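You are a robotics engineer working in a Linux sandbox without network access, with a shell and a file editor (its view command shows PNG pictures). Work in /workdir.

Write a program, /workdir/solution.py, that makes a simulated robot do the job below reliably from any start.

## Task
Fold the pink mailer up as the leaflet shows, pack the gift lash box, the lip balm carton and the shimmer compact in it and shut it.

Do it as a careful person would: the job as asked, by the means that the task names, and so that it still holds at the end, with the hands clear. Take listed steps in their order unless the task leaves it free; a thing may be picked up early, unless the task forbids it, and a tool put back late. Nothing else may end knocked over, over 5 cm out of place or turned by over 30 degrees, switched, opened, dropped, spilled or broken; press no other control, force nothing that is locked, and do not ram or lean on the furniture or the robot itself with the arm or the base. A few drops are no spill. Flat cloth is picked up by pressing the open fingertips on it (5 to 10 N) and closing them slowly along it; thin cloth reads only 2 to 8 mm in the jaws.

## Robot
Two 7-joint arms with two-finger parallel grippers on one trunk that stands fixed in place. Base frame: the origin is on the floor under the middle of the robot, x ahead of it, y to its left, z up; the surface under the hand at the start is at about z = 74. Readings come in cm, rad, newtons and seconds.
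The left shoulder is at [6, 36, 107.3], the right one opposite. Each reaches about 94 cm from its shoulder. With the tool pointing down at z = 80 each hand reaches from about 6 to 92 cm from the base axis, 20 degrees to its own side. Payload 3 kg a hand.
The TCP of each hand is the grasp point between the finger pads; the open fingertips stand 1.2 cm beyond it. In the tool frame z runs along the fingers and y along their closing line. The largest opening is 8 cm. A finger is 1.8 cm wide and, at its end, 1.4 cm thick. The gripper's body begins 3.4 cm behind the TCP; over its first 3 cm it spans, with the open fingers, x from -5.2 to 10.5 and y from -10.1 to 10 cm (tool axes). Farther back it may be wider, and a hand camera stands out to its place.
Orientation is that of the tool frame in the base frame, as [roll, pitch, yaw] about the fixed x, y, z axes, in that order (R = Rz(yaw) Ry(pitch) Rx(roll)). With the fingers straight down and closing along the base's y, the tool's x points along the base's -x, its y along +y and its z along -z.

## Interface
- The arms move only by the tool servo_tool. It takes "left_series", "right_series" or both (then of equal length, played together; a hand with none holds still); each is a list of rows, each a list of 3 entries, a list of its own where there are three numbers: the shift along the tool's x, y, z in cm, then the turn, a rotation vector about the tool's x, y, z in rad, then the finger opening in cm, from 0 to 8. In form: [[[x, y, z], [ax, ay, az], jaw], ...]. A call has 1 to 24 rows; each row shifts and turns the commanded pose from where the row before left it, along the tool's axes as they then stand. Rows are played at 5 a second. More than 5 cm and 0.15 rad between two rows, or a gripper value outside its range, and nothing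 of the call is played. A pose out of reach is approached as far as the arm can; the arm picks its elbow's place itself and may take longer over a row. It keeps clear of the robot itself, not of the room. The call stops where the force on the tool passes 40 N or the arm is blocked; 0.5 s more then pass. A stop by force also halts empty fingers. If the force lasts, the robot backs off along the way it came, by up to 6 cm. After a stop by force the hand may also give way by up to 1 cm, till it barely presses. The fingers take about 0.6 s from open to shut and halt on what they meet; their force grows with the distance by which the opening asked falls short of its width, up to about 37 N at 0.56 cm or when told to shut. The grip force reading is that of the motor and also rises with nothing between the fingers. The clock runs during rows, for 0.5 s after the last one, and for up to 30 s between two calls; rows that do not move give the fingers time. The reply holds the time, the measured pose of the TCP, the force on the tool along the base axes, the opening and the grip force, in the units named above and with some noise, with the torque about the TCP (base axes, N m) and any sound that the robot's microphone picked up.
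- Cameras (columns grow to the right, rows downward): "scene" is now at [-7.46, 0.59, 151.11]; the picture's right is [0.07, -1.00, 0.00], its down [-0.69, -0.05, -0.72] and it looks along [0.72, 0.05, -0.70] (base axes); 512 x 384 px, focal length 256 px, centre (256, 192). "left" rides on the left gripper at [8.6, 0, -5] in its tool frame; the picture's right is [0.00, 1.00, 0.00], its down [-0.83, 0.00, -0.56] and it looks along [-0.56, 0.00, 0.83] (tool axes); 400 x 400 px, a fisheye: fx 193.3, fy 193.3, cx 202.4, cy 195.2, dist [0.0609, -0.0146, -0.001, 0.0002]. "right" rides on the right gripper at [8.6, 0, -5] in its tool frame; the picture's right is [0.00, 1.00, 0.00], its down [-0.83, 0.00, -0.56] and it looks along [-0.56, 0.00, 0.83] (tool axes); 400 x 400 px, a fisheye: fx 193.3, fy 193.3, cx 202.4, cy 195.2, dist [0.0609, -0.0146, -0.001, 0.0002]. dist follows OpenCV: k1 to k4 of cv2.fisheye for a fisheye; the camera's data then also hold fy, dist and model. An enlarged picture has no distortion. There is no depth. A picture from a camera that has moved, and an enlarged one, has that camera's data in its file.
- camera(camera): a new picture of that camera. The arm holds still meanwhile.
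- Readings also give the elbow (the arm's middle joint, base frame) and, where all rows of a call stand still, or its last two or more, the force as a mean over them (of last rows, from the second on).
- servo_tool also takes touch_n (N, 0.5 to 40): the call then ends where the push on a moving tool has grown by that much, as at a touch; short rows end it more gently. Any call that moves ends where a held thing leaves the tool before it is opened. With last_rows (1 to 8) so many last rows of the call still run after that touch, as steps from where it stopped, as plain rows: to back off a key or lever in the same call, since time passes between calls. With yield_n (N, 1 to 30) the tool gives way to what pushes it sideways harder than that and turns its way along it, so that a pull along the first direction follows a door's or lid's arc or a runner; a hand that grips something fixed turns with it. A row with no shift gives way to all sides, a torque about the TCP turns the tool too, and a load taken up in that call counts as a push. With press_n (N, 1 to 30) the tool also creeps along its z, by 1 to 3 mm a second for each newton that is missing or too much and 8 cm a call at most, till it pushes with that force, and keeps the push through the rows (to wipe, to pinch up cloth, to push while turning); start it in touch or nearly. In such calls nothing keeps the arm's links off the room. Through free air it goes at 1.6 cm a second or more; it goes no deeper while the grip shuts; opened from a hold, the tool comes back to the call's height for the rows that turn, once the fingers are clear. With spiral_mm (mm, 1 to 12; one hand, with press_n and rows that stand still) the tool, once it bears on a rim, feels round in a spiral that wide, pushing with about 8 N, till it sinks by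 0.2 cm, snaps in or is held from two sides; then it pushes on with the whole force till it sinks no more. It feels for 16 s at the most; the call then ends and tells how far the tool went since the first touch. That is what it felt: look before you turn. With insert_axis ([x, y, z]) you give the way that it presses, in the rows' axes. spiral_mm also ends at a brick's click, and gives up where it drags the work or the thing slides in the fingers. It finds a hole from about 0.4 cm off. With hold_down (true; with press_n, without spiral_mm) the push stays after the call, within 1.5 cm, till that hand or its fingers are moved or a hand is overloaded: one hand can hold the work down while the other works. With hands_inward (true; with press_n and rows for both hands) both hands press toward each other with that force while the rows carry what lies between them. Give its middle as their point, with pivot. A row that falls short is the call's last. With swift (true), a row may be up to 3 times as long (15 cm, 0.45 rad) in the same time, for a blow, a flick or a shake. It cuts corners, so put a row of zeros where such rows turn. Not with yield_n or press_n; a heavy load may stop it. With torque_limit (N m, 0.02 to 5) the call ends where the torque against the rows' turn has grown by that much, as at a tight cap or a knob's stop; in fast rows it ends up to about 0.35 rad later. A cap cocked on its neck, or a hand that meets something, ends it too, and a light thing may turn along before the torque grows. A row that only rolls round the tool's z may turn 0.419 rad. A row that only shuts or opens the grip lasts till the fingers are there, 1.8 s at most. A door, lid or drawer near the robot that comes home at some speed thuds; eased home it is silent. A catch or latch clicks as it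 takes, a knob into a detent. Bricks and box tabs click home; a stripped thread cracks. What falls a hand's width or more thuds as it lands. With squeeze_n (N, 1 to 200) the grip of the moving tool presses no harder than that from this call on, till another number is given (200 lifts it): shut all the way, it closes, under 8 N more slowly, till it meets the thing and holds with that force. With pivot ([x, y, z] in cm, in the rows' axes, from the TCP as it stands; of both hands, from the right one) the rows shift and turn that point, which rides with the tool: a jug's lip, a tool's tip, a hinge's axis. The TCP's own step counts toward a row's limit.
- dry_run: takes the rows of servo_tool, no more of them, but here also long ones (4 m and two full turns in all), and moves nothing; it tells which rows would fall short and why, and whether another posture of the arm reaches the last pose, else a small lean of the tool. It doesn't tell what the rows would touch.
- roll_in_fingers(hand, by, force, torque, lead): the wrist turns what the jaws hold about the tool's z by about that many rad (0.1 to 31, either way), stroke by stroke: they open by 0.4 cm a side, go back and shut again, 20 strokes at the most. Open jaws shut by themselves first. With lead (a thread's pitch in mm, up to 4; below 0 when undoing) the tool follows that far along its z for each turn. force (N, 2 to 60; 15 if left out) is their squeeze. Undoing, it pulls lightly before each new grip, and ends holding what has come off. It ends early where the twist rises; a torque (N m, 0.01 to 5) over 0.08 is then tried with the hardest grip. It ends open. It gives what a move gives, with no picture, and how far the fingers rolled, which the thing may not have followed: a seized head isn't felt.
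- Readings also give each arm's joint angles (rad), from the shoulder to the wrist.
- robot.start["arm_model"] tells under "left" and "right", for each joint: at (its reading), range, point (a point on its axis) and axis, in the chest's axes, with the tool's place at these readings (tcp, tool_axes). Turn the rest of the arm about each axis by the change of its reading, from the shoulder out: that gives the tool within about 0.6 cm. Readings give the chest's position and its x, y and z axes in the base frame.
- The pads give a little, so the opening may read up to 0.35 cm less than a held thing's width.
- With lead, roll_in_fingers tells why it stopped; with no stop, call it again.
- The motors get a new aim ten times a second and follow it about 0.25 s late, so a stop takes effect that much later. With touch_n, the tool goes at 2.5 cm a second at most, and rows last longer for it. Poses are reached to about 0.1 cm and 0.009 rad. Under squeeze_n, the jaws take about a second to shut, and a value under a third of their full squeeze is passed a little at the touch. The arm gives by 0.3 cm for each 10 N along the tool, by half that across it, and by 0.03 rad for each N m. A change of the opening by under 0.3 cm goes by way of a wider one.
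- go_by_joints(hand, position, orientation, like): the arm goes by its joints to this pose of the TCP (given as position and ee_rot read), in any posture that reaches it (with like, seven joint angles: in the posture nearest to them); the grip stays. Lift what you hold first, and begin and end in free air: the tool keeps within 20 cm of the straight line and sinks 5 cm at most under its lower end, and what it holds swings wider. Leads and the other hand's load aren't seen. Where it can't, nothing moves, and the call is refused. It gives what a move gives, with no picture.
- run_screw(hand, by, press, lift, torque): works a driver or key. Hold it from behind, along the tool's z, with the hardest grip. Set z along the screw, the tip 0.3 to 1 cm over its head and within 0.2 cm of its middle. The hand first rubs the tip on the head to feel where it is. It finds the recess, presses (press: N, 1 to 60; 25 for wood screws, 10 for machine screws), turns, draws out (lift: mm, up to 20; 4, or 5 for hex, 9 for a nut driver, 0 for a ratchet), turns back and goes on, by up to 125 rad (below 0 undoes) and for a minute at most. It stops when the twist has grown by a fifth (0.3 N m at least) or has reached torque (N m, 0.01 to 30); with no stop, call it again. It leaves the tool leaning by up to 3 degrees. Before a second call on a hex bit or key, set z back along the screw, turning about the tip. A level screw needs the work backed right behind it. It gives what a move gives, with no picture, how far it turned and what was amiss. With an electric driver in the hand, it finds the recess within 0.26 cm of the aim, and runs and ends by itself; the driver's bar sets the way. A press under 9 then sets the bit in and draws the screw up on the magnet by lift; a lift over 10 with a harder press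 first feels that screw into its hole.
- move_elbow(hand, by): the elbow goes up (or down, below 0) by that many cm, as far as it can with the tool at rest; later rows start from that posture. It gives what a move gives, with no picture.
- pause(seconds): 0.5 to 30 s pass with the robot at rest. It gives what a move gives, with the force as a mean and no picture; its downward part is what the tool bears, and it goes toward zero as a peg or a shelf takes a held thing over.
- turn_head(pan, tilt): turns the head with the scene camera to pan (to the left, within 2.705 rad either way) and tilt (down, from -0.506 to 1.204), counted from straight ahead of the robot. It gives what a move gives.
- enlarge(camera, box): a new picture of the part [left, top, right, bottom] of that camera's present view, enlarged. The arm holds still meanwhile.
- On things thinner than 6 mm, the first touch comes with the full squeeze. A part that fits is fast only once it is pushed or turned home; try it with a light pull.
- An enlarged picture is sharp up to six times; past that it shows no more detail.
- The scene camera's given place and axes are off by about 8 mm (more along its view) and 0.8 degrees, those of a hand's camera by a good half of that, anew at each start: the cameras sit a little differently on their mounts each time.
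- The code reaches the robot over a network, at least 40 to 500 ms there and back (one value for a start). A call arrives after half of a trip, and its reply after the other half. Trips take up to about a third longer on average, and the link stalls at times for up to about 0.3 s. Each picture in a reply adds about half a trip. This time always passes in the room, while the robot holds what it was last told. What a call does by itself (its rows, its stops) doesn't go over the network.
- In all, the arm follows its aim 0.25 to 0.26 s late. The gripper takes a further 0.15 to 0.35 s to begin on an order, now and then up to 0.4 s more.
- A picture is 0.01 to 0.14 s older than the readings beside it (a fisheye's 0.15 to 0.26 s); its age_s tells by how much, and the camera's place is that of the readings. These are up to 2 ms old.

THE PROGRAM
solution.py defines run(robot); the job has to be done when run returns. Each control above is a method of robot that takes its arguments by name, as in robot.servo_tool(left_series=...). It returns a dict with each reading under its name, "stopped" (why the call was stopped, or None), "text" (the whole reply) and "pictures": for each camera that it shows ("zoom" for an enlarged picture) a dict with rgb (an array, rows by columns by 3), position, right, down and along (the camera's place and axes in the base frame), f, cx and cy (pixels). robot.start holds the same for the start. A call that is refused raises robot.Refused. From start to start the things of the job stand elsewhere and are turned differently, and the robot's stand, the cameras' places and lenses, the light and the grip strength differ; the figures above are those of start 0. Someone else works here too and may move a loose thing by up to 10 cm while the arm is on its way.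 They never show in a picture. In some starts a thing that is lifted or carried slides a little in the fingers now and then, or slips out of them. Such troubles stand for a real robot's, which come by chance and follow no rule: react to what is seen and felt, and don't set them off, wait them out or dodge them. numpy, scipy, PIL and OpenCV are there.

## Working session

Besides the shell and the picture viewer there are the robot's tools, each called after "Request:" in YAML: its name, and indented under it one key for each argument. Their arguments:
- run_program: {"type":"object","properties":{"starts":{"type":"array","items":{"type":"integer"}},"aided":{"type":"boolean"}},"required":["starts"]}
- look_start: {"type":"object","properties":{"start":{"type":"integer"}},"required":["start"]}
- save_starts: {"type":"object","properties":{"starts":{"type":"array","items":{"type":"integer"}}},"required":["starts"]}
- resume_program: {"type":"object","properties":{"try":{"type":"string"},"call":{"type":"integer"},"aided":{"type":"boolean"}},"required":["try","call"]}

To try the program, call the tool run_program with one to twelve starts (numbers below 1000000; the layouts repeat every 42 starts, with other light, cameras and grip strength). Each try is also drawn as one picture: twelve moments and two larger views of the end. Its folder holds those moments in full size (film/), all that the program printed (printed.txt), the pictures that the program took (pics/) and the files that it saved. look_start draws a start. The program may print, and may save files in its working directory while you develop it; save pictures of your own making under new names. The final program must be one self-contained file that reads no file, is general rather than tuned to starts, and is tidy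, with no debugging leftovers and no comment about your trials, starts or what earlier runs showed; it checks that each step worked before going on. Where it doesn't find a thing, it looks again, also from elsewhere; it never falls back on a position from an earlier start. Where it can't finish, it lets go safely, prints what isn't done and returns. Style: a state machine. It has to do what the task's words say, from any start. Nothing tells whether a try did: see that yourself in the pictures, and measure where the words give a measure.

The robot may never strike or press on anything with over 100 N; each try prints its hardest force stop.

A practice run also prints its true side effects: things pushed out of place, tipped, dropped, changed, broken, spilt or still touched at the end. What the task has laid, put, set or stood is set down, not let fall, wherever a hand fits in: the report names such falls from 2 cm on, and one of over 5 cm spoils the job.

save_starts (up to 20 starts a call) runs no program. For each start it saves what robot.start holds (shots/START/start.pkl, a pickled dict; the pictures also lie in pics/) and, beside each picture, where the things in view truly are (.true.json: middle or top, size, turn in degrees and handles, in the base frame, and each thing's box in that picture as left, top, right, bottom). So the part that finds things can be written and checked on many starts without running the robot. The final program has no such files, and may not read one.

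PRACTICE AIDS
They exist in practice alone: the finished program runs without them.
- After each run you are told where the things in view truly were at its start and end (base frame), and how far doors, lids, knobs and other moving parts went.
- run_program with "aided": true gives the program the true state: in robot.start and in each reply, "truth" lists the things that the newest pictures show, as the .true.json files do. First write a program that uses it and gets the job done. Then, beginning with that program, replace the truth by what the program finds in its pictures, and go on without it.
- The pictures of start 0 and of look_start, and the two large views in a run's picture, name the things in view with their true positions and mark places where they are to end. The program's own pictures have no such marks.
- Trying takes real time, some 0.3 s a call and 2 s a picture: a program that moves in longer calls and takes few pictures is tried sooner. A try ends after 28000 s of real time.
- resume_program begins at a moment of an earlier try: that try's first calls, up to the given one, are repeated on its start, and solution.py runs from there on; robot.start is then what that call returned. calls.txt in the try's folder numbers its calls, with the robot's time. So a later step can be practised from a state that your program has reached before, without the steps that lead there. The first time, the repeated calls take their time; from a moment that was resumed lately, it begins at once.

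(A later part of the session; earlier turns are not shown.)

```bash
cd /workdir && cat src/a_base.py src/d_arms.py src/e_poses.py
```

```text
"""Folds a roll-end mailer from its flat blank, packs three gifts in it and shuts it.

Lengths are in cm and angles in degrees. The mailer's own frame has its origin under the middle of
the floor panel, X along the long side, Y toward the lid and Z up. A side is +1 (the mailer's right,
worked by the right hand) or -1 (its left, worked by the left hand).
"""
import itertools
import re

import cv2
import numpy as np
from scipy.ndimage import map_coordinates
from scipy.optimize import least_squares
from scipy.spatial.transform import Rotation

TABLE = 74.0
CARD = 0.28
HAND = {1: 'right', -1: 'left'}
SHOULDER = {side: np.array([6.0, -36.0 * side, 107.3]) for side in HAND}
UP = np.array([0.0, 0.0, 1.0])
FINGERS_DOWN = np.diag([-1.0, 1.0, -1.0])


class Trouble(Exception):
    """A step did not go as it should."""


# ---------------------------------------------------------------- geometry

def vec(*values):
    return np.array(values, float)


def cos(angle):
    return np.cos(np.radians(angle))


def sin(angle):
    return np.sin(np.radians(angle))


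def wrap(angle, period=360):
    return (angle + period / 2) % period - period / 2


def ramp(x, xs, ys):
    return float(np.interp(x, xs, ys))


def unit(v):
    return v / np.maximum(np.linalg.norm(v, axis=-1, keepdims=True), 1e-9)


def turn(axis, angle):
    """Rotation matrix about a unit axis."""
    x, y, z = axis
    cross = np.array([[0, -z, y], [z, 0, -x], [-y, x, 0]], float)
    return np.eye(3) + sin(angle) * cross + (1 - cos(angle)) * cross @ cross


def turn_by(rotation_vector):
    return turn(unit(rotation_vector), np.linalg.norm(rotation_vector))


def bearing(side, point):
    """Direction in which a point lies from a shoulder."""
    offset = point[:2] - SHOULDER[side][:2]
    return np.degrees(np.arctan2(offset[1], offset[0]))


class Frame:
    """An upright frame on the table."""

    def __init__(self, x, y, yaw):
        self.x, self.y, self.yaw = float(x), float(y), float(yaw)
        self.origin = vec(x, y, TABLE)
        self.axes = turn(UP, yaw)

    def point(self, x, y, z):
        return self.origin + self.axes @ vec(x, y, z)

    def along(self, x, y, z):
        return self.axes @ vec(x, y, z)

    def to_base(self, points):
        return points @ self.axes.T + self.origin

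    def to_local(self, points):
        return (points - self.origin) @ self.axes

    def moved(self, x, y, yaw=0):
        return Frame(*self.point(x, y, 0)[:2], self.yaw + yaw)

    def toward(self, other, part):
        return Frame(*(self.origin + (other.origin - self.origin) * part)[:2],
                     self.yaw + wrap(other.yaw - self.yaw) * part)

    def gap(self, other, radius=12):
        """How far points within the radius lie apart between the two frames."""
        return np.linalg.norm(other.origin - self.origin) + radius * abs(np.radians(wrap(other.yaw - self.yaw)))


# ---------------------------------------------------------------- the mailer's shape

class Panel:
    """A convex piece of card, given by its outline in the flat blank and by the crease it hangs on."""

    def __init__(self, parent, pivot, axis, outline):
        self.parent, self.pivot, self.axis = parent, vec(*pivot, CARD / 2), vec(*axis, 0)
        self.outline = np.array(outline, float)
        ends = np.roll(self.outline, -1, axis=0)
        self.normals = unit((ends - self.outline)[:, ::-1] * (1, -1))
        self.normals *= np.sign(((self.outline - self.outline.mean(0)) * self.normals).sum(1))[:, None]
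        self.limits = (self.outline * self.normals).sum(1)
        rim, outward = [], []
        for start, end, normal in zip(self.outline, ends, self.normals):
            count = max(1, round(np.linalg.norm(end - start) / 0.6))
            rim += [start + (end - start) * (k + 0.5) / count for k in range(count)]
            outward += [normal] * count
        self.rim = np.c_[rim, np.full(len(rim), CARD / 2)]
        self.outward = np.c_[outward, np.zeros(len(rim))]
        self.cut = None

    def covers(self, points, margin=0.0):
        return (points[:, :2] @ self.normals.T <= self.limits + margin).all(1)


def rectangle(x0, x1, y0, y1):
    return [(x0, y0), (x1, y0), (x1, y1), (x0, y1)]


def make_panels():
    tuck = [(8.75, 25.16), (8.75, 28.8), (8.42, 29.8), (7.72, 30.52), (6.7, 30.85)]
    ear = [(10, 6.7), (10, 12.5), (13.6, 12.25), (16, 10.9), (16, 7.05), (15.6, 6.7)]
    wing = [(9.22, 12.9), (11, 13.55), (12.3, 14.75), (13.5, 16.3), (14.6, 18.3), (14.6, 22.62), (9.22, 24.53)]
    panels = {
        'floor': Panel(None, (0, 0), (1, 0), rectangle(-10.33, 10.33, -6.4, 6.4)),
        'front': Panel('floor', (0, -6.4), (-1, 0), rectangle(-10, 10, -12.7, -6.4)),
        'back': Panel('floor', (0, 6.4), (1, 0), rectangle(-10, 10, 6.4, 12.7)),
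        'lid': Panel('back', (0, 12.7), (1, 0), rectangle(-9.22, 9.22, 12.7, 25.16)),
        'tuck': Panel('lid', (0, 25.16), (1, 0), tuck + [(-x, y) for x, y in tuck[::-1]]),
    }
    for side, hand in HAND.items():
        for name, parent, hinge, outline in (
                ('front ear', 'front', 10, [(x, -y) for x, y in ear]),
                ('back ear', 'back', 10, ear),
                ('outer', 'floor', 10.33, rectangle(10.33, 16.63, -6.55, 6.55)),
                ('ridge', f'{hand} outer', 16.63, rectangle(16.63, 17.31, -6.2, 6.2)),
                ('inner', f'{hand} ridge', 17.31, [(17.31, -6.13), (23.44, -5.83), (23.44, 5.83), (17.31, 6.13)]),
                ('wing', 'lid', 9.22, wing)):
            panels[f'{hand} {name}'] = Panel(parent, (side * hinge, 0), (0, -side),
                                             [(side * x, y) for x, y in outline])
    for name, panel in panels.items():
        x, y = abs(panel.rim[:, 0]), panel.rim[:, 1]
        notch, tabs = np.hypot(x, y + 12.7) < 1.5, (x > 23.3) & (abs(abs(y) - 3.3) < 1.4)
        panel.rim, panel.outward = panel.rim[~notch & ~tabs], panel.outward[~notch & ~tabs]
        beyond = panel.rim + 0.08 * panel.outward
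        panel.cut = ~np.any([other.covers(beyond) for other in panels.values() if other is not panel], axis=0)
    return panels


PANELS = make_panels()


class Mailer:
    """Where the mailer stands and how far each crease is folded."""

    def __init__(self, frame, folds=None):
        self.frame, self.folds = frame, dict.fromkeys(PANELS, 0.0) | (folds or {})

    def but(self, folds=None, frame=None):
        return Mailer(frame or self.frame, self.folds | (folds or {}))

    def placements(self):
        """For each panel, the rotation and shift from the flat blank to the base frame."""
        placed = {None: (self.frame.axes, self.frame.origin)}
        for name, panel in PANELS.items():
            rotation, shift = placed[panel.parent]
            if self.folds[name]:
                fold = turn(panel.axis, self.folds[name])
                rotation, shift = rotation @ fold, rotation @ (panel.pivot - fold @ panel.pivot) + shift
            placed[name] = rotation, shift
        del placed[None]
        return placed

    def outlines(self):
        return [np.c_[PANELS[name].outline, np.zeros(len(PANELS[name].outline))] @ rotation.T + shift
                for name, (rotation, shift) in self.placements().items()]


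def family(name):
    """A panel and all that hang on it."""
    return [name] + [member for child, panel in PANELS.items() if panel.parent == name for member in family(child)]


# ---------------------------------------------------------------- the arms

class Pose:
    """A hand's grasp point, tool axes and opening."""

    BODY = np.array([(0, y, -6.8, 3.6) for y in (-7.5, -3.7, 0, 3.7, 7.5)] + [(0, 0, z, 5.3) for z in (-14, -21, -28)]
                    + [(-2.6, 0, -7, 2.8), (5.5, 0, -5.2, 2), (8.8, 0, -5, 2.2)])

    def __init__(self, position, axes, jaw):
        self.position, self.axes, self.jaw = np.asarray(position, float), axes, float(jaw)

    @classmethod
    def by_tip(cls, point, axes, jaw=0.0, x=0.0, y=0.0):
        """The pose that has the point (x, y) of the fingertips' plane at this place."""
        return cls(point - axes @ vec(x, y, 1.2), axes, jaw)

    @classmethod
    def from_parts(cls, parts, jaw):
        return cls(parts[:3], turn_by(parts[3:6]) @ turn(UP, parts[6]) @ FINGERS_DOWN, jaw)

    def parts(self, side):
        """Place, lean and heading; the heading is counted so that the last joint stays in its range."""
        axis = np.cross(self.axes[:, 2], UP)
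        lean = unit(axis) * np.degrees(np.arctan2(np.linalg.norm(axis), -self.axes[2, 2]))
        level = turn_by(-lean) @ self.axes @ FINGERS_DOWN
        middle = bearing(side, self.wrist()) + side * ramp(np.linalg.norm(lean), (40, 55), (30, 0))
        return np.r_[self.position, lean, middle + wrap(np.degrees(np.arctan2(level[1, 0], level[0, 0])) - middle)]

    def tip(self, x=0.0, y=0.0):
        return self.position + self.axes @ vec(x, y, 1.2)

    def wrist(self):
        return self.position - 20.7 * self.axes[:, 2]

    def stretch(self, side):
        return np.linalg.norm(self.wrist() - SHOULDER[side])

    def shifted(self, offset):
        return Pose(self.position + offset, self.axes, self.jaw)

    def raised(self, height):
        return self.shifted(height * UP)

    def backed(self, distance):
        return self.shifted(-distance * self.axes[:, 2])

    def opened(self, jaw):
        return Pose(self.position, self.axes, jaw)

    def turned(self, point, axis, angle):
        rotation = turn(axis, angle)
        return Pose(point + rotation @ (self.position - point), rotation @ self.axes, self.jaw)

    def carried(self, start, end):
        """The pose that is to the second frame what this one is to the first."""
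        return Pose(end.to_base(start.to_local(self.position)), end.axes @ start.axes.T @ self.axes, self.jaw)

    def balls(self):
        """The hand's shape, as centres and radii."""
        fingers = [(0, way * (self.jaw / 2 + out), z, radius)
                   for way in (-1, 1) for out, z, radius in ((0.7, 0.2, 1.1), (1.3, -2, 1.6))]
        balls = np.vstack([self.BODY, fingers])
        return np.c_[balls[:, :3] @ self.axes.T + self.position, balls[:, 3]]


class Arms:
    """Both arms, moved through poses; keeps the newest readings and the pose that each hand was last sent to."""

    def __init__(self, robot):
        self.robot, self.readings, self.clicks = robot, robot.start, 0
        self.aims = {side: self.pose(side).opened(min(8, self.width(side))) for side in HAND}

    def call(self, control, **arguments):
        reply = getattr(self.robot, control)(**arguments)
        if 'left_position' in reply:
            self.readings = reply
        self.clicks += sum(line.count('click') for line in reply['text'].splitlines() if line.startswith('heard'))
        return reply

    def read(self, side, name):
        return np.array(self.readings[f'{HAND[side]}_{name}'], float)

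    def pose(self, side):
        return Pose(self.read(side, 'position'), Rotation.from_euler('xyz', self.read(side, 'ee_rot')).as_matrix(),
                    self.width(side))

    def width(self, side):
        return float(self.read(side, 'width'))

    def force(self, side):
        return self.read(side, 'contact_force')

    def balls(self):
        """The shape of both hands and forearms."""
        forearms = [np.linspace([*self.pose(side).backed(28).position, 7], [*self.read(side, 'elbow'), 8], 6)
                    for side in HAND]
        return np.vstack(forearms + [self.pose(side).balls() for side in HAND])

    def wait(self, seconds):
        self.call('pause', seconds=seconds)

    def go(self, side, *poses, **options):
        self.move({side: poses}, **options)

    def grip(self, side, jaw, **options):
        self.go(side, self.aims[side].opened(jaw), **options)

    def move(self, paths, step=3.0, **options):
        """Takes the hands through their poses, in time with each other."""
        series, last = {side: [] for side in paths}, self.aims
        for poses in zip(*paths.values()):
            goals = dict(zip(paths, poses))
            ends = {side: (last[side].parts(side), goals[side].parts(side)) for side in paths}
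            size = max(max(np.linalg.norm(end[:3] - start[:3]) / step, np.linalg.norm(end[3:] - start[3:]) / 6.3)
                       for start, end in ends.values())
            for side, (start, end) in ends.items():
                series[side] += [Pose.from_parts(parts, goals[side].jaw)
                                 for parts in np.linspace(start, end, max(1, int(np.ceil(size - 1e-6))) + 1)[1:]]
            last = goals
        while any(series.values()):
            done = self.play({side: poses[:24] for side, poses in series.items()}, options)
            series = {side: poses[done:] for side, poses in series.items()}
        for side in paths:
            pose = self.pose(side)
            miss = np.linalg.norm(pose.position - last[side].position)
            if miss > 0.35 and np.linalg.norm(self.force(side)) < 2.8:
                self.aims[side] = pose.opened(last[side].jaw)
            if miss > 2.5:
                raise Trouble(f'the {HAND[side]} hand fell {miss:.0f} cm short')

    def play(self, series, options):
        """Sends one call's rows; gives the number of them that ran."""
        rows = {f'{HAND[side]}_series': [
            [((end.position - start.position) @ start.axes).tolist(),
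             Rotation.from_matrix(start.axes.T @ end.axes).as_rotvec().tolist(), end.jaw]
            for start, end in zip([self.aims[side], *poses], poses)] for side, poses in series.items()}
        stopped = self.call('servo_tool', **rows, **options)['stopped']
        for side, poses in series.items():
            self.aims[side] = self.pose(side).opened(poses[-1].jaw) if stopped else poses[-1]
        if not stopped:
            return 24
        row = re.search(r'row (\d+)', stopped)
        if 'left the tool' not in stopped:
            raise Trouble(f'a move was stopped ({stopped})')
        return min(max(1, int(row[1]) - 1), 24) if row else 24

    def bear(self, side, push):
        """Adjusts a hand that rests on something till it presses straight down this hard."""
        outward = turn(UP, bearing(side, self.aims[side].position))[:, 0]
        for _ in range(5):
            excess = self.force(side) - push * UP
            if abs(excess[2]) < 3 and np.hypot(*excess[:2]) < 4:
                return
            change = np.clip(excess / (40, 40, 22), -0.6, 0.5)
            self.go(side, self.aims[side].shifted(change + 0.3 * change[2] * outward), step=0.25)
        if self.force(side)[2] < push / 2:
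            raise Trouble(f'the {HAND[side]} hand finds nothing to press on')

    def rest_on(self, side, pose, push):
        """Lowers the fingertips onto the card at this pose and presses."""
        self.go(side, pose.raised(0.8))
        self.go(side, pose.raised(-0.3), step=0.25)
        self.bear(side, push)

    def set_elbow(self, side, swing=0):
        """Gives an upright hand's arm its plain posture, or one with the elbow swung outward."""
        aim = self.aims[side]
        facing = side * np.radians(bearing(side, aim.position))
        like = (vec(facing, 0.1, 0, 2.4, 0, 0.65, facing - side * np.radians(aim.parts(side)[6]))
                + swing / 50 * vec(1.3, -0.95, -1.35, 0.25, -1.05, 0.4, 0.72))
        if abs(self.read(side, 'joint angles') - like)[[0, 2, 4]].max() > 0.27:
            self.call('go_by_joints', hand=HAND[side], position=aim.position.tolist(), like=like.tolist(),
                      orientation=Rotation.from_matrix(aim.axes).as_euler('xyz').tolist())

# ---------------------------------------------------------------- where the hands go

HELD = 88
RIDGE = 6.56


def leaning(frame, camera, right=0.0, back=0.0):
    """Tool axes with the camera's side turned this way in the frame and the wrist leaning right and back."""
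    return turn_by(frame.along(-back, right, 0)) @ turn(UP, frame.yaw + camera + 180) @ FINGERS_DOWN


def from_side(frame, side, lean, forward=0.0):
    """Tool axes with the fingers pointing in from one side, the camera on top and the wrist swung forward."""
    return turn(UP, -side * forward) @ leaning(frame, 90 + 90 * side, right=side * lean)


def against(point, normal, axes, jaw=0.0, finger=None):
    """Fingertips pushing along the normal on the card through this point; only one, if a direction names it."""
    local = normal @ axes
    corner = vec(0.87 * np.clip(8 * local[0], -1, 1), (1.4 if finger is None else 0.7) * np.clip(3 * local[1], -1, 1), 0)
    across = 0 if finger is None else np.sign(axes[:, 1] @ finger) * (jaw / 2 + 0.7)
    return Pose.by_tip(point - normal * (CARD / 2 + local @ corner), axes, jaw, y=across)


def aside(side):
    return Pose(vec(38, -51 * side, 103), FINGERS_DOWN, 8)


def lookout(frame, side):
    """Beside the mailer and clear of it, with the hand's camera on it."""
    square = Frame(frame.x, frame.y, -90)
    return Pose.by_tip(square.point(25 * side, -5, 16), leaning(square, 30 * side - 90), 8)


def on_floor(frame, side, x):
    """This hand holding the floor down, its wrist leaning toward the lid and toward its own side."""
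    swing = -side * np.clip(60 + side * wrap(frame.yaw + 90), 0, 40)
    return Pose.by_tip(frame.point(x, 3 - abs(swing) / 50, CARD + 0.5), leaning(frame.moved(0, 0, swing), 90, back=35), 8)


def at_edge(frame, x, finger, out, up, roll=0.0, swing=0.0, pry=0.0):
    """Open jaws at the front wall's edge, one finger's corner this far out from the crease and up from the table."""
    axes = turn(frame.along(1, 0, 0), pry) @ turn(UP, swing) @ leaning(frame, -90, right=-roll)
    return Pose.by_tip(frame.point(x + 2.4 * finger, -6.4 - out, up), axes, 2, -0.87, -2.4 * finger)


def round_front(frame, side, x, angle, jaw=0.0):
    """Jaws round the front wall, which stands at this angle."""
    return Pose.by_tip(frame.point(x, -6.4 - 3.6 * cos(angle), CARD / 2 + 3.6 * sin(angle)),
                       leaning(frame, 90 - 90 * side, back=angle - 90), jaw)


def under_wing(frame, x, z, lean):
    return Pose.by_tip(frame.point(-x, 20.2, z), from_side(frame, -1, lean))


def behind_wing(frame, angle, radius=13.8):
    """The left fingers swinging the lid, and with it the back wall, by the left wing."""
    thickness = 0.87 * abs(cos(angle)) + 1.4 * abs(sin(angle)) + CARD / 2
    tip = frame.point(-11.5, 6.4 + radius * cos(angle) + thickness * sin(angle),
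                      CARD / 2 + radius * sin(angle) - thickness * cos(angle))
    return Pose.by_tip(tip, from_side(frame, -1, ramp(angle, (90, 140), (86, 76)),
                                      -18 * sin(angle) * ramp(angle, (35, 70), (0, 1))))


def amid_floor(frame):
    return Pose.by_tip(frame.point(1, -0.5, 1.2), leaning(frame, -90), 8)


def on_right_flap(frame):
    return Pose.by_tip(frame.point(20.5, 0, CARD + 0.12), leaning(frame, 0, right=8), 8)


def on_back(frame, angle):
    """The right fingertips pressing the back wall over toward the floor."""
    return against(frame.point(3, 6.4 + 5.2 * cos(angle), CARD / 2 + 5.2 * sin(angle)),
                   frame.along(0, -sin(angle), cos(angle)), leaning(frame, 90), 8)


def on_ear(frame, side, end, wall, angle, axes, height, radius, **jaws):
    """Pushing the ear of the front wall (end -1) or the back wall (end +1) inward."""
    up, inward = frame.along(0, end * cos(wall), sin(wall)), frame.along(0, -end * sin(wall), cos(wall))
    outward = frame.along(side, 0, 0)
    point = frame.point(10 * side, 6.4 * end, CARD / 2) + height * up
    return against(point + radius * (outward * cos(angle) + inward * sin(angle)),
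                   inward * cos(angle) - outward * sin(angle), axes, **jaws)


def on_front_ear(frame, side, angle):
    return on_ear(frame, side, -1, HELD, angle, from_side(frame, side, 70), 4.4, ramp(angle, (30, 130), (4.2, 3.3)),
                  jaw=8, finger=frame.along(0, 1, 0))


def behind_back_ear(frame, side, wall, angle):
    """Level fingers that pass under the wing and bring the back ear forward."""
    behind = min(angle, 0)
    return on_ear(frame, side, 1, wall, max(angle, 0), from_side(frame, side, 75), 4.4, 4.6).shifted(
        5.9 * frame.along(side * (cos(behind) - 1), -sin(behind), 0))


def on_back_ear(frame, side, wall, angle):
    axes = leaning(frame, -90, right=side * ramp(angle, (90, 140), (12, 20)), back=-28)
    return on_ear(frame, side, 1, wall, angle, axes, ramp(angle, (90, 130), (4.0, 4.6)),
                  ramp(angle, (30, 110), (4.4, 3.5)), jaw=8, finger=frame.along(-side, 0, 0))


def inner_wall_point(outer, top, radius):
    """Out from the side's crease and up, a point of the inner wall; top is the fold of both creases at the ridge."""
    way = vec(cos(outer + top), sin(outer + top))
    return (vec(0, CARD / 2) + 6.3 * vec(cos(outer), sin(outer)) + 0.68 * vec(cos(outer + top / 2), sin(outer + top / 2))
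            + radius * way + CARD / 2 * vec(way[1], -way[0]))


def under_flap(frame, side, x, z):
    return Pose.by_tip(frame.point(side * x, -3.5, z), from_side(frame, side, 55))


def on_flap(frame, side, outer, top):
    out, up = inner_wall_point(outer, top, 4.0)
    normal = frame.along(-side * sin(outer + top), 0, cos(outer + top))
    return against(frame.point(side * (10.33 + out), -3.5, up) + CARD / 2 * normal, normal,
                   from_side(frame, side, ramp(outer, (12, 35, 70), (55, 72, 78)), ramp(outer, (30, 80), (0, 15))))


def astride(frame, side, outer, top, radius, lean, gap=None):
    """One finger on the inner wall; with a gap, the other one stands that far outside the upright outer wall."""
    out, up = (inner_wall_point(outer, top, radius)
               + vec(sin(outer + top), -cos(outer + top)) * 1.4 * max(0, sin(outer + top + lean)))
    jaw = 5.6 if gap is None else (CARD / 2 + gap - out) / cos(lean)
    return Pose.by_tip(frame.point(side * (10.33 + out), -1, up), leaning(frame, -90, right=side * lean), jaw,
                       y=side * jaw / 2)


def round_ridge(frame, side, width, z, jaw=None):
    """Upright jaws round both walls of a side, centred for walls this wide."""
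    return Pose.by_tip(frame.point(side * (10.47 - max(width, 0.96) / 2), -1, z), leaning(frame, -90),
                       width if jaw is None else jaw)


def round_gift(gift, frame, z):
    """The right hand's open jaws round a gift, its wrist leaning toward the robot if the gift lies far away."""
    facing, jaw = bearing(1, frame.origin), gift.width + 2.4
    heading = facing if gift.round else facing + wrap(frame.yaw + 90 - facing, 180)
    upright = Pose.by_tip(frame.point(0, 0, BOARD), turn(UP, heading) @ FINGERS_DOWN, jaw)
    pose = upright.turned(upright.tip(), turn(UP, facing)[:, 1], -ramp(upright.stretch(1), (76, 84), (0, 18)))
    return pose.raised(z + max((jaw / 2 + 1.4) * abs(pose.axes[2, 1]) - 0.3, 0))


def over_slot(frame, x, z):
    return Pose.by_tip(frame.point(x, 0, z), leaning(frame, -90, right=-2.4 * x if abs(x) < 9 else 0))


def lid_point(frame, x, lid, radius):
    """A point of the lid, which leans this far forward from upright."""
    return frame.point(x, 6.89 - radius * sin(lid), 6.42 + radius * cos(lid))


def round_tuck(frame, lid, angle, jaw, x=5.8):
    fold = turn(frame.along(1, 0, 0), lid + angle)
    return Pose.by_tip(lid_point(frame, 0, lid, 12.46) + fold @ frame.along(x, 0, 3.2), fold @ from_side(frame, 1, 70), jaw)


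def on_wing(frame, side, lid, angle):
    return against(lid_point(frame, 9.22 * side, lid, 6) + 3.4 * frame.along(side * cos(angle), -sin(angle), 0),
                   frame.along(-side * sin(angle), -cos(angle), 0), from_side(frame, side, 88))


def round_wing(frame, side, lid, x, ahead, jaw):
    """Level jaws round the lid and its wing, the front finger this far ahead of the lid."""
    return Pose.by_tip(lid_point(frame, side * x, lid, 6) + frame.along(0, jaw / 2 - ahead, 0),
                       from_side(frame, side, 88), jaw)


def on_ridge(frame, z, x=10.05):
    """The right fingers lying on the right side's ridge."""
    return Pose.by_tip(frame.point(x, -0.5, RIDGE + z), from_side(frame, 1, 80), 7, x=-0.87)


def on_tuck(frame, lid, tuck, lean, slack):
    """The left hand's front finger drawing the lid down by its tuck flap."""
    slope = lid + tuck
    tip = (lid_point(frame, 3.5, lid, 12.46) + 2.9 * frame.along(0, -sin(slope), cos(slope)) + frame.along(0, slack, 0)
           + (CARD / 2 + 1.4 * max(0, cos(slope - lean))) * frame.along(0, cos(slope), sin(slope)))
    return Pose.by_tip(tip, leaning(frame, 180, back=-lean), 4, y=-2)


def on_lid(frame, lid, lean, jaw):
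    """The left hand's back finger on top of the lid."""
    tip = lid_point(frame, 3.5, lid, 9.2) + CARD / 2 * frame.along(0, cos(lid), sin(lid))
    return Pose.by_tip(tip, leaning(frame, 180, back=-lean), jaw, y=jaw / 2)
```

```bash
cd /workdir && cat src/g_job.py
```

```text
# ---------------------------------------------------------------- the job

def angles(name, low, high, step=5):
    return [{name: float(angle)} for angle in range(low, high + 1, step)]


def front_hand(frame):
    return -1 if abs(wrap(frame.yaw + 175)) < 60 else 1


def require(condition, complaint):
    if not condition:
        raise Trouble(complaint)


class Work:
    """What all steps share: the mailer as last seen, the hand that holds its front wall, and looking."""

    def __init__(self, robot):
        self.arms = Arms(robot)
        self.eyes = Eyes(self.arms)
        self.mailer = self.table = self.holder = self.grasp = None
        self.latched, self.unpacked = set(), list(GIFTS)

    @property
    def frame(self):
        return self.mailer.frame

    def fold(self, name):
        return self.mailer.folds[name]

    def expect(self, folds):
        self.mailer = self.mailer.but(folds)

    def look(self, *doubts, cameras=()):
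        fixed = {'front'} if self.holder else set()
        fixed |= {f'{HAND[side]} {part}' for side in self.latched
                  for part in ('outer', 'ridge', 'inner', 'front ear', 'back ear')}
        bent = {name for name in PANELS if self.fold(name)} | {name for choices in doubts for name in choices[0]}
        self.mailer = follow_mailer(self.mailer, self.eyes.round_mailer(self.mailer), doubts, sorted(bent - fixed), cameras)

    def gift_view(self):
        return self.eyes.zoom(vec(58, -22, TABLE), 42)

    def withdraw(self, side, swing=0):
        """Takes a hand that is clear of the mailer to its lookout."""
        pose = lookout(self.frame, side)
        self.arms.go(side, pose, pose, step=4.5)
        self.arms.set_elbow(side, swing)

    def step_aside(self, side, swing=0):
        self.arms.go(side, aside(side), step=4.5)
        self.arms.set_elbow(side, swing)

    def take_front(self, side, x, angle=HELD):
        """Has this hand pinch the front wall and stand it at this angle; the other hand lets go of it."""
        if self.holder == side and abs(self.frame.to_local(self.grasp.position)[0] - x) > 1.5:
            self.let_go()
        if self.holder != side:
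            start, jaw = (HELD, 4) if self.holder or self.latched else (68, 6)
            pose = round_front(self.frame, side, x, start, jaw)
            self.arms.go(side, pose.shifted(self.frame.along(6 * side, -1, 9)), pose.backed(4.5))
            self.arms.go(side, pose, step=1)
            self.arms.grip(side, 0, squeeze_n=200)
            require(0.1 < self.arms.width(side) < 0.7, 'the front wall is not in the fingers')
            if self.holder:
                self.let_go(HELD)
            self.holder, self.grasp = side, pose.opened(0)
            self.expect({'front': start})
        self.stand_front(angle)

    def stand_front(self, angle):
        crease, axis = self.frame.point(0, -6.4, CARD / 2), self.frame.along(1, 0, 0)
        change = self.fold('front') - angle
        path = [self.grasp.turned(crease, axis, part) for part in np.linspace(0, change, int(abs(change) / 5) + 2)]
        if change or self.arms.aims[self.holder].position[2] < self.grasp.position[2] - 0.1:
            self.arms.go(self.holder, *path)
        self.grasp = path[-1]
        self.expect({'front': angle})

    def let_go(self, angle=None):
        """The holding hand eases the front wall to where it rests, opens and goes to its lookout."""
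        if self.holder:
            self.stand_front(angle or (HELD if self.latched or self.holder < 0 else 54))
            side, self.holder = self.holder, None
            self.arms.grip(side, 3 if self.fold('front') == HELD else 6)
            clear = self.arms.aims[side].backed(5)
            self.arms.go(side, clear, clear.shifted(self.frame.along(0, -5, 4)))
            self.withdraw(side)

    def press_front(self, push):
        self.arms.go(self.holder, self.grasp.raised(-push / 24), step=0.3)
        self.arms.bear(self.holder, push)

    def carry(self, goal):
        side, start = self.holder, self.frame
        self.step_aside(-side)
        route = plan_route(self.mailer, side, self.grasp, goal, self.table)
        self.arms.go(side, self.grasp.raised(0.4), *[self.grasp.carried(start, frame).raised(0.4) for frame in route],
                     self.grasp.carried(start, goal))
        self.grasp, self.mailer = self.grasp.carried(start, goal), self.mailer.but(frame=goal)
        require(self.arms.width(side) > 0.1, 'the mailer slipped from the fingers')
        self.withdraw(-side)

    def present(self, side, x, work, wish):
        """Brings the mailer to where the work has room, and leaves this hand holding the front wall upright."""
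        if self.unpacked:
            self.table.find_gifts(self.gift_view(), self.unpacked)
        goal = choose_place(self.mailer.but({'front': HELD}), work, wish, self.table)
        if goal is not self.frame:
            if round_front(self.frame, side, x, HELD).stretch(side) < STRETCH:
                self.take_front(side, x)
            else:
                self.take_front(-side, -6 * side)
            self.carry(goal)
            self.look()
        self.take_front(side, x)

    def free_hands(self):
        """Lets go of everything and draws both hands back the way their fingers point."""
        for side in sorted(HAND, key=lambda side: side == self.holder):
            if self.arms.pose(side).tip()[2] < TABLE + 27:
                clear = self.arms.aims[side].opened(min(8, max(3, self.arms.width(side) + 1)))
                self.arms.go(side, clear, clear.backed(0.6), step=0.2)
                clear = clear.backed(9 if clear.axes[2, 2] > -0.5 else 6)
                self.arms.go(side, clear, clear.raised(max(0, TABLE + 16 - clear.tip()[2])))
            self.step_aside(side)
        self.holder = None


class Job(Work):
    """The steps. Each one does what is still missing of its part, checks the result and raises Trouble if it is bad."""

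    def __init__(self, robot):
        super().__init__(robot)
        self.head_poses = itertools.cycle(((0.1, 0.85), (0.25, 0.8), (-0.05, 0.9)))

    def survey(self):
        arms, eyes = self.arms, self.eyes
        arms.move({side: [aside(side)] for side in HAND}, step=4.5)
        for side in HAND:
            arms.set_elbow(side)
        eyes.mounts.update({camera: np.zeros(6) for camera in MOUNT_DOUBT})
        eyes.turn_head(*next(self.head_poses))
        blank = search_blank(eyes.zoom(vec(62, 5, TABLE), 62))
        middle, views = blank.frame.point(0, 6, 0), []
        for side, x, y, heading in ((-1, -10, 13, -25), (-1, -10, -13, -25), (-1, -2, 14, -110), (1, -14, -16, 50)):
            station = Pose(vec(np.clip(middle[0] + x, 36, 64), middle[1] + y, 100), turn(UP, heading) @ FINGERS_DOWN, 8)
            arms.move({side: [station] * 2, -side: [aside(-side)] * 2}, step=4.5)
            views.append(eyes.view(HAND[side]))
        arms.go(1, aside(1), step=4.5)
        views.append(eyes.zoom(middle, 36))
        blank = eyes.calibrate(blank, views[:-1], views[-1])
        require(min(agreement(blank, [view]) for view in views) > 0.5, 'the flat mailer is not seen clearly')
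        self.table = Table(eyes.zoom(vec(62, 5, TABLE), 62), self.gift_view(), blank)
        self.mailer = blank

    def fold_front(self):
        arms = self.arms
        if self.fold('front') > 40:
            return
        side = front_hand(self.frame)
        self.step_aside(side)
        self.step_aside(-side, 30)
        for _ in range(3):
            frame = self.frame
            x = choose_x(frame, lambda x: front_wall_work(frame, side, x), 4.4 * side if abs(wrap(frame.yaw + 90)) < 55 else 0, self.table)
            arms.go(-side, *[on_floor(frame, -side, -0.4 * x).backed(distance) for distance in (12, 4)])
            arms.go(side, at_edge(frame, x + 8 * side, 1, 9, 12), at_edge(frame, x, 1, 8, 6))
            self.look()
            if self.frame.gap(frame) < 1.5:
                break
            self.withdraw(side)
        arms.rest_on(-side, on_floor(self.frame, -side, -0.4 * x), 19)
        self.lift_front(side, x)
        self.withdraw(side)
        arms.go(-side, arms.aims[-side].raised(1.2), step=0.4)
        arms.go(-side, arms.aims[-side].backed(10))
        self.withdraw(-side)
        self.look(angles('front', 0, 70))
        require(self.fold('front') > 40, 'the front wall did not come up')

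    def lift_front(self, side, x):
        """One finger's side lifts the edge a little by friction, the other gets under it and swings the wall up."""
        arms, frame = self.arms, self.frame
        low = 0.12 if frame.point(x, -12.7, 0)[0] < self.table.edge + 2 else 0.06
        if self.fold('front') < 6:
            out, edge = 6.3 - 0.4, None
            arms.go(side, at_edge(frame, x, 1, 7, 1.2, swing=5))
            arms.go(side, *[at_edge(frame, x, 1, 7, up, swing=5) for up in (0.8, 0.5, 0.3, 0.18, low)], step=0.12)
            while edge is None:
                arms.go(side, at_edge(frame, x, 1, out, low, swing=5), step=0.12)
                push = arms.force(side) @ frame.along(0, -1, 0)
                if push > 7:
                    edge = -6.4 - frame.to_local(arms.pose(side).tip(-0.87, -2.4))[1]
                else:
                    out -= np.clip((9 - push) / 20, 0.1, 0.4)
                    require(out > 4.9, 'the edge of the front wall is not felt')
            arms.go(side, *[at_edge(frame, x, 1, out, low + 4.8 * sin(roll), roll, 5) for roll in range(1, 7)],
                    *[at_edge(frame, x, 1, out, low + 0.5, 6, swing) for swing in (3.3, 1.7, 0)],
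                    *[at_edge(frame, x, -1, out, low, 6, swing) for swing in (-1.7, -3.3, -5)])
            give, lifts = 0.85 * (edge - out), [(low + 1.74 * sin(pry), pry) for pry in range(2, 17, 2)]
        else:
            edge, give, lifts = 6.3, 0.45, [(max(0.15, 6.3 * sin(self.fold('front')) - 0.8), 16)]
            arms.go(side, at_edge(frame, x, -1, 7.5, lifts[0][0], 6, -5, 16))
        lifts += [(up, 16) for up in np.arange(lifts[-1][0] + 0.17, 4.85, 0.26)]
        arms.go(side, *[at_edge(frame, x, -1, edge - 6.3 + np.sqrt(6.3 ** 2 - (up + 0.4) ** 2) - 0.5 * sin(pry)
                                - ramp(up, (1.5, 4), (give, 0.15)), up, 6, -5, pry) for up, pry in lifts], step=0.4)

        def sweep(angle):
            slant = ramp(angle, (60, 90), (1, 0))
            return at_edge(frame, x, -1, edge - 6.16 + 4.85 * cos(angle) / sin(angle), 4.85, *(slant * vec(6, -5, 16)))

        arms.go(side, *map(sweep, range(60, 101, 4)))
        arms.wait(2)
        arms.go(side, sweep(80), sweep(65), at_edge(frame, x, -1, 7, 4.85), step=1)
        arms.go(side, at_edge(frame, x + 8 * side, -1, 9, 10))

    def square_up(self):
        """Drags the blank by its front wall to where both hands can work on it."""
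        if self.fold('back') > 20:
            return
        frame = self.frame
        side = 1 if round_front(frame, 1, 6, 68).stretch(1) < STRETCH + 1 or frame.yaw > -60 else -1
        self.table.find_gifts(self.gift_view(), self.unpacked)
        goal = choose_place(self.mailer, back_wall_work(frame), (47, 24), self.table)
        if goal is not frame:
            x = choose_x(frame, lambda x: [(side, round_front(frame, side, x, 68))], 3 * side, self.table)
            self.arms.set_elbow(side, 0 if side > 0 else 50)
            self.take_front(side, x, 68 if side > 0 else HELD)
            self.carry(goal)
            self.let_go()
            self.look(angles('front', 35, 70), cameras=('scene',))
            require(self.frame.gap(goal) < 4, 'the mailer did not arrive at its place')

    def fold_back(self):
        arms = self.arms
        if self.fold('back') > 82:
            return
        if self.fold('back') < 25:
            self.square_up()
            self.start_back()
        else:
            start = behind_wing(self.frame, max(30, self.fold('back') + 0.5 * self.fold('lid') - 15), 14.3)
            arms.go(-1, start.shifted(self.frame.along(-9, 0, 0)), start)
        frame = self.frame
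        arms.go(1, on_right_flap(frame).raised(10))
        arms.rest_on(1, on_right_flap(frame), 18)
        start = np.degrees(np.arctan2(*(frame.to_local(arms.aims[-1].tip()) - (0, 6.4, 0))[:0:-1]))
        arms.go(-1, *[behind_wing(frame, angle, ramp(angle, (50, 120), (14.3, 13.4)))
                      for angle in np.linspace(start + 10, 140, 21)])
        arms.go(1, arms.aims[1].raised(1.2), step=0.4)
        round_about = [Pose.by_tip(frame.point(21, 4, 12), leaning(frame, 10), 8),
                       Pose.by_tip(frame.point(19, 10, 12), leaning(frame, 90), 8),
                       on_back(frame, 118).shifted(frame.along(0, 2, 3))]
        arms.go(1, arms.aims[1].raised(3), *round_about)
        self.expect({'back': 125, 'lid': 15, 'left wing': 5})
        self.look(angles('back', 0, 140))
        require(self.fold('back') > 95, 'the back wall did not come up')
        frame = self.frame
        arms.go(1, *[on_back(frame, angle) for angle in [*range(118, 147, 4), *np.linspace(146.5, 158, 20)]])
        arms.wait(6)
        arms.go(1, *[on_back(frame, angle) for angle in range(158, 117, -5)], *round_about[::-1])
        arms.go(-1, *[behind_wing(frame, angle, 13.4) for angle in range(140, 74, -5)],
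                behind_wing(frame, 75, 13.4).shifted(frame.along(-10, 0, 4)))
        for side in HAND:
            self.withdraw(side)
        self.expect({'back': 90, 'lid': 1, 'left back ear': -35, 'right back ear': -35})
        self.look(angles('back', 45, 110), *[angles(f'{hand} back ear', -60, 10) for hand in HAND.values()])
        require(self.fold('back') > 82, 'the back wall does not stay up')

    def start_back(self):
        """The right hand tips the blank up, the left one gets under the wing, and the back crease is broken."""
        arms = self.arms
        self.take_front(1, 3, 58)
        frame, grasp = self.frame, self.grasp

        def tipped(angle):
            return Pose(grasp.turned(frame.point(0, 30.8, 0), frame.along(1, 0, 0), -angle).position, grasp.axes, 0)

        arms.go(-1, under_wing(frame, 19, 12, 45), under_wing(frame, 18, 1.2, 45))
        arms.go(1, *map(tipped, np.linspace(0, 22, 6)))
        arms.go(-1, under_wing(frame, 13.2, 1.2, 45), step=1.2)
        parts = np.linspace(0, 1, 13)[1:]
        arms.move({-1: [under_wing(frame, 13.2 - 1.7 * part, 1.2 + 4.6 * part, 45 + 41 * part) for part in parts],
                   1: [tipped(22 * (1 - part)) for part in parts]})
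        require(arms.width(1) > 0.1, 'the mailer slipped from the fingers')
        arms.grip(1, 6)
        self.holder = None
        arms.go(1, arms.aims[1].backed(10), amid_floor(frame).raised(11))
        arms.rest_on(1, amid_floor(frame), 15)
        arms.go(-1, *[behind_wing(frame, angle) for angle in [*range(32, 86, 4), 70, 55, 42, 30]])
        arms.go(1, arms.aims[1].raised(1.2), step=0.4)
        arms.go(1, arms.aims[1].raised(9))

    def look_at_ears(self, side):
        """The smaller of the folds of this side's ears."""
        names = f'{HAND[side]} front ear', f'{HAND[side]} back ear'
        self.look(angles(names[0], -10, 110), angles(names[1], -50, 110))
        return min(map(self.fold, names))

    def fold_ears(self, side):
        arms, hand = self.arms, HAND[side]
        work = ear_work(self.frame, side) + (side_work(self.frame, side) if side > 0 else [])
        self.present(-side, -6 * side, work, (52, 22))
        self.withdraw(side, 50 if side < 0 else 0)
        self.look_at_ears(side)
        frame, wall, out = self.frame, self.fold('back'), self.frame.along(4 * side, 0, 0)
        if self.fold(f'{hand} front ear') < 80:
            path = [on_front_ear(frame, side, angle)
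                    for angle in np.linspace(np.clip(self.fold(f'{hand} front ear') - 25, -14, 50), 158, 17)]
            arms.go(side, path[0].shifted(out + 5 * UP), path[0].shifted(out), *path)
            arms.wait(2)
            arms.go(side, *[on_front_ear(frame, side, angle) for angle in range(144, 73, -14)],
                    on_front_ear(frame, side, 72).shifted(2 * out))
        if self.fold(f'{hand} back ear') < 35:
            path = [behind_back_ear(frame, side, wall, angle) for angle in (-60, *range(-48, 73, 10))]
            arms.go(side, path[5].shifted(1.6 * out), path[0].shifted(1.6 * out), *path)
            arms.wait(1)
            path = [behind_back_ear(frame, side, wall, angle) for angle in (55, 38)]
            arms.go(side, *path, path[-1].shifted(1.5 * out))
        if self.fold(f'{hand} back ear') < 80:
            beside = Pose.by_tip(frame.point(23 * side, 0, 9), leaning(frame, -90), 8)
            path = [on_back_ear(frame, side, wall, angle) for angle in np.linspace(25, 150, 14)]
            arms.go(side, beside, path[0].shifted(out + 2 * UP), path[0].shifted(out), *path)
            arms.wait(4)
            path = [on_back_ear(frame, side, wall, angle) for angle in range(137, 71, -13)]
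            arms.go(side, *path, path[-1].shifted(out + 2 * UP), beside)
        self.withdraw(side)
        require(self.look_at_ears(side) > 75, f'the {hand} ears do not stay in')

    def fold_side(self, side):
        arms, hand = self.arms, HAND[side]
        work = side_work(self.frame, side) + (ear_work(self.frame, side) if side > 0 else lid_work(self.frame))
        self.present(-side, -6 * side, work, (52, 22) if side > 0 else (52, 15))
        if self.look_at_ears(side) < 73:
            self.fold_ears(side)
        frame = self.frame
        arms.move({side: [under_flap(frame, side, 26.5, 8), under_flap(frame, side, 26.5, 1.6)],
                   -side: [self.grasp, self.grasp.raised(6)]})
        arms.go(side, under_flap(frame, side, 21.8, 1.6), step=1.2)
        arms.go(-side, self.grasp.raised(0.5), self.grasp, step=0.8)
        self.press_front(16)
        folds = [(outer, 8) for outer in np.linspace(14, 90, 13)] + [(90, top) for top in np.linspace(20, 62, 5)]
        path = [on_flap(frame, side, *fold) for fold in folds + [(85, 40), (65, 30), (40, 25)]]
        arms.go(side, *path, path[-1].shifted(frame.along(3 * side, 0, 2)))
        arms.go(side, astride(frame, side, 40, 22, 3.2, 36).shifted(frame.along(3 * side, 0, 0)),
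                *[astride(frame, side, outer, 24, 3.2, ramp(outer, (40, 90), (36, 30))) for outer in np.linspace(40, 90, 7)],
                *[astride(frame, side, 90, top, 3.2, 28) for top in np.linspace(35, 86, 8)],
                *[astride(frame, side, 90, top, 3.2, 26, ramp(top, (88, 90, 94), (0.9, 0.5, 0))) for top in range(88, 99, 2)],
                *[astride(frame, side, 90, top, ramp(top, (100, 145), (3.2, 4.4)), ramp(top, (100, 145), (25, 4)), 0.05)
                  for top in np.linspace(103, 145, 11)])
        clicked = self.latch(side)
        self.stand_front(HELD)
        self.withdraw(side)
        self.look_at_side(side)
        require(side in self.latched, f'the {hand} side did not latch')

    def look_at_side(self, side):
        names = [f'{HAND[side]} {part}' for part in ('outer', 'ridge', 'inner')]
        shapes = [(0, 0, 0), (90, 82, 100)] + [(outer, top / 2, top / 2) for outer in range(15, 76, 10) for top in range(10, 131, 20)]
        self.look([dict(zip(names, shape)) for shape in shapes])
        if self.fold(names[0]) > 80 and self.fold(names[1]) + self.fold(names[2]) > 160:
            self.latched.add(side)
            self.expect(dict(zip(names, shapes[1])) | {f'{HAND[side]} {end} ear': 90 for end in ('front', 'back')})

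    def latch(self, side):
        """Squeezes a side's two walls together and presses the ridge with the palm till the tabs click home."""
        arms, frame, clicks = self.arms, self.frame.moved(0.05 * side, 0), self.arms.clicks
        arms.go(side, *[round_ridge(frame, side, width, 2.55) for width in (3.2, 2.8, 2.4, 2.0, 1.6, 1.25)],
                *[round_ridge(self.frame, side, 0.5, 2.55)] * 8)
        frame = self.frame
        for _ in range(2):
            push = arms.force(side) @ frame.along(1, 0, 0)
            if abs(push) > 3:
                frame = frame.moved(np.clip(push / 22, -0.4, 0.4), 0)
                arms.go(side, round_ridge(frame, side, 0.5, 2.55))
        outward = turn(UP, bearing(side, frame.point(10 * side, 0, 0)))[:, 0]

        def at(z, jaw, inward=0.0):
            return round_ridge(frame, side, 0.9, z, jaw).shifted(
                frame.along(-side * inward, 0, 0) - 0.25 * max(0, 2.2 - z) * outward)

        def press(force, jaw, rows, inward=0.0, squeeze=200):
            arms.go(side, *[at(2.15 - force / stiffness, jaw, inward + 0.012 * row) for row in range(rows)],
                    step=0.25, squeeze_n=squeeze)
            return arms.clicks > clicks

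        arms.go(side, *[at(z, 1.1) for z in (2.5, 2.45, 2.4, 2.3, 1.3)], step=0.3)
        stiffness = np.clip(arms.force(side)[2] / max(0.5, arms.pose(side).tip()[2] - TABLE - 1.3), 16, 32)
        for squeeze in (13, 15, 11, 17):
            if press(26, 1.1, 9):
                break
            arms.go(side, at(2.4, 1.1), step=0.5)
            arms.go(side, *[at(2.4, 0)] * 8, squeeze_n=7)
            if press(31, 0, 11, squeeze=squeeze) or press(31, 1.1, 8, 0.13):
                break
            arms.go(side, at(2.45, 1.1), step=0.5)
            arms.go(side, *[at(2.45, 0.5)] * 6, *[at(z, 1.1) for z in (2.44, 2.4, 2.3)])
        press(27, 1.4, 6, 0.1)
        arms.go(side, at(2.4, 1.4), at(2.8, 3), at(10, 3), step=1.2)
        return arms.clicks > clicks

    def pack(self, gift):
        arms = self.arms
        self.let_go()
        arms.go(-1, lookout(self.frame, -1), step=4.5)
        self.look()
        self.step_aside(1)
        if not self.table.find_gifts(self.gift_view(), [gift]):
            self.table.find_gifts(self.eyes.zoom(vec(62, 5, TABLE), 62), [gift])
        if not gift.lies_in(self.frame, self.eyes.zoom(self.frame.origin, 20)):
            self.pick_up(gift)
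            frame = self.frame
            arms.go(1, arms.aims[1].raised(9), *[over_slot(frame, x, z) for x, z in ((26, 10), (gift.slot, 10), (gift.slot, 4))])
            require(arms.width(1) > gift.width - 1.2, f'the {gift.name} slipped from the fingers')
            arms.go(1, over_slot(frame, gift.slot, 2.2), step=0.5)
            arms.grip(1, arms.width(1) + 0.7)
            arms.go(1, over_slot(frame, gift.slot, 11).opened(arms.aims[1].jaw), over_slot(frame, 0, 12).opened(8))
            inside = gift.lies_in(frame, self.eyes.view('right'))
            arms.go(1, over_slot(frame, 26, 12).opened(8))
            require(inside, f'the {gift.name} is not in the mailer')
        self.unpacked.remove(gift)
        self.table.gifts.pop(gift, None)

    def pick_up(self, gift):
        arms, frame = self.arms, self.table.gifts.get(gift)
        require(frame, f'the {gift.name} is not seen')
        arms.go(1, round_gift(gift, frame, 14), step=4.5)
        for height in (6, 6, 14, 6, 6):
            arms.go(1, round_gift(gift, frame, height), round_gift(gift, frame, height))
            seen = gift.find(self.eyes.view('right'), frame.origin[:2], (16, 16))
            near = seen and height < 10 and np.linalg.norm(seen.origin - frame.origin) < 1.2
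            frame = self.table.gifts[gift] = seen or frame
            if near:
                break
        else:
            raise Trouble(f'the {gift.name} is not seen from above')
        arms.go(1, round_gift(gift, frame, 2.6))
        arms.go(1, round_gift(gift, frame, 0.45), step=0.5, touch_n=10)
        arms.grip(1, 0, squeeze_n=20)
        require(gift.width - 1.2 < arms.width(1) < gift.width + 0.8, f'the {gift.name} is not in the fingers')

    def lid_lean(self):
        return self.fold('back') + self.fold('lid') - 90

    def fold_tuck(self):
        arms = self.arms
        self.withdraw(1)
        self.look(angles('tuck', 0, 70))
        if self.fold('tuck') < 30:
            self.present(-1, -6, lid_work(self.frame), (52, 15))
            self.press_front(12)
            frame, lid, start = self.frame, self.lid_lean(), self.fold('tuck')
            arms.go(1, round_tuck(frame, lid, start, 5, 18), round_tuck(frame, lid, start, 5))
            arms.grip(1, 0, squeeze_n=200)
            if arms.width(1) > 0.1:
                arms.go(1, *[round_tuck(frame, lid, angle, 0) for angle in np.linspace(start, 92, 14)])
                arms.wait(1)
                arms.go(1, *[round_tuck(frame, lid, angle, 0) for angle in np.linspace(92, 48, 5)])
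            arms.grip(1, 3)
            arms.go(1, round_tuck(frame, lid, 48, 3, 19))
            self.look(angles('tuck', 0, 70))
            require(self.fold('tuck') > 30, 'the tuck flap is not folded')

    def fold_wing(self, side):
        arms, name = self.arms, f'{HAND[side]} wing'
        if self.holder == side:
            self.withdraw(-side)
        self.present(-side, -6 if side > 0 else 5, lid_work(self.frame), (52, 15))
        self.press_front(12)
        for hold in (0.5, 4, 12):
            frame, lid = self.frame, self.lid_lean()
            path = [on_wing(frame, side, lid, angle) for angle in (-30, *range(-10, 81, 10))]
            arms.go(side, path[0].shifted(frame.along(7 * side, 0, 0)), *path,
                    *[round_wing(frame, side, lid, 9.95, 3.4, jaw) for jaw in (1, 2, 3, 4.4, 4.4, 4.4)])
            arms.go(side, round_wing(frame, side, lid, 6.2, 3.4, 4.4), step=0.6)
            arms.go(side, *[round_wing(frame, side, lid, 6.2, *jaws) for jaws in ((3, 3.7), (2.5, 3), (2, 2.3), (1.4, 1.6))],
                    round_wing(frame, side, lid, 6.2, 0.8, 1).opened(0), squeeze_n=200)
            arms.wait(hold)
            arms.go(side, *[round_wing(frame, side, lid, 6.2, *jaws) for jaws in ((1.5, 2), (2.4, 3.2), (3.4, 4.4), (3.4, 4.4))],
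                    round_wing(frame, side, lid, 10.5, 3.4, 4.4), step=1.2)
            arms.go(side, round_wing(frame, side, lid, 19, 3.4, 4.4))
            self.withdraw(side)
            self.look(angles(name, 0, 120, 4))
            if self.fold(name) > 90:
                return
        require(self.fold(name) > 86, f'the {name} does not stay in')

    def shut(self):
        arms = self.arms
        self.let_go()
        self.look()
        frame = self.frame
        arms.go(1, on_ridge(frame, 5, 19))
        arms.rest_on(1, on_ridge(frame, 0), 17)
        stages = [(-4, 30, 0, 0), (-4, 50, 0, 0), (-1, 65, 0, 0), (3, 80, 0, 0), (8, 95, 0, 0), (14, 105, 3, 0),
                  (22, 110, 8, 0.1), (30, 112, 13, 0.2), (38, 113, 18, 0.3), (46, 113, 23, 0.3), (53, 113, 28, 0.3),
                  (59, 113, 32, 0.3), (64, 113, 35, 0.3), (68, 112, 35, 0.3), (71, 110, 35, 0.3)]
        path = [on_tuck(frame, *stage) for stage in stages]
        arms.go(-1, path[0].shifted(frame.along(-22, 0, 3)), path[0].raised(3), path[0])
        arms.go(-1, *path, step=1)
        arms.go(-1, *[on_lid(frame, 71 + 5 * part, 35 * (1 - part), 4 + 2.5 * part) for part in np.linspace(0.2, 1, 6)])
        arms.go(-1, on_lid(frame, 92, 0, 6.5), step=0.5)
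        arms.wait(10)
        arms.go(-1, arms.aims[-1].raised(10))
        arms.go(1, on_ridge(frame, 1), on_ridge(frame, 5, 19))
        for side in HAND:
            self.withdraw(side)
        arms.wait(3)
        self.expect({'tuck': 95})
        self.look(angles('lid', 0, 96, 4))
        require(self.lid_lean() > 84, 'the lid does not stay shut')

    def recover(self):
        self.free_hands()
        if self.table:
            for side in HAND:
                self.withdraw(side)
            doubts = [angles('front', 0, 90), angles('back', 0, 110)] if not self.latched else []
            self.look(*doubts)


def run(robot):
    job = Job(robot)
    states = [('find the mailer', job.survey), ('fold the front wall', job.fold_front), ('fold the back wall', job.fold_back),
              ('fold the left ears', lambda: job.fold_ears(-1)), ('fold the right ears', lambda: job.fold_ears(1)),
              ('fold the right side', lambda: job.fold_side(1)), ('fold the left side', lambda: job.fold_side(-1)),
              *[(f'pack the {gift.name}', lambda gift=gift: job.pack(gift)) for gift in GIFTS],
              ('fold the tuck flap', job.fold_tuck), ('fold the right wing', lambda: job.fold_wing(1)),
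              ('fold the left wing', lambda: job.fold_wing(-1)), ('shut the lid', job.shut)]
    state, failures = 0, 0
    while state < len(states) and failures < 4:
        name, step = states[state]
        try:
            if failures:
                job.recover()
            step()
            state, failures = state + 1, 0
        except (Trouble, robot.Refused) as trouble:
            failures += 1
            print(f'Could not {name}: {trouble}.')
    try:
        job.free_hands()
    except (Trouble, robot.Refused) as trouble:
        print(f'The hands are not clear: {trouble}.')
    if state < len(states):
        print('Not done: ' + ', '.join(name for name, _ in states[state:]) + '.')
```

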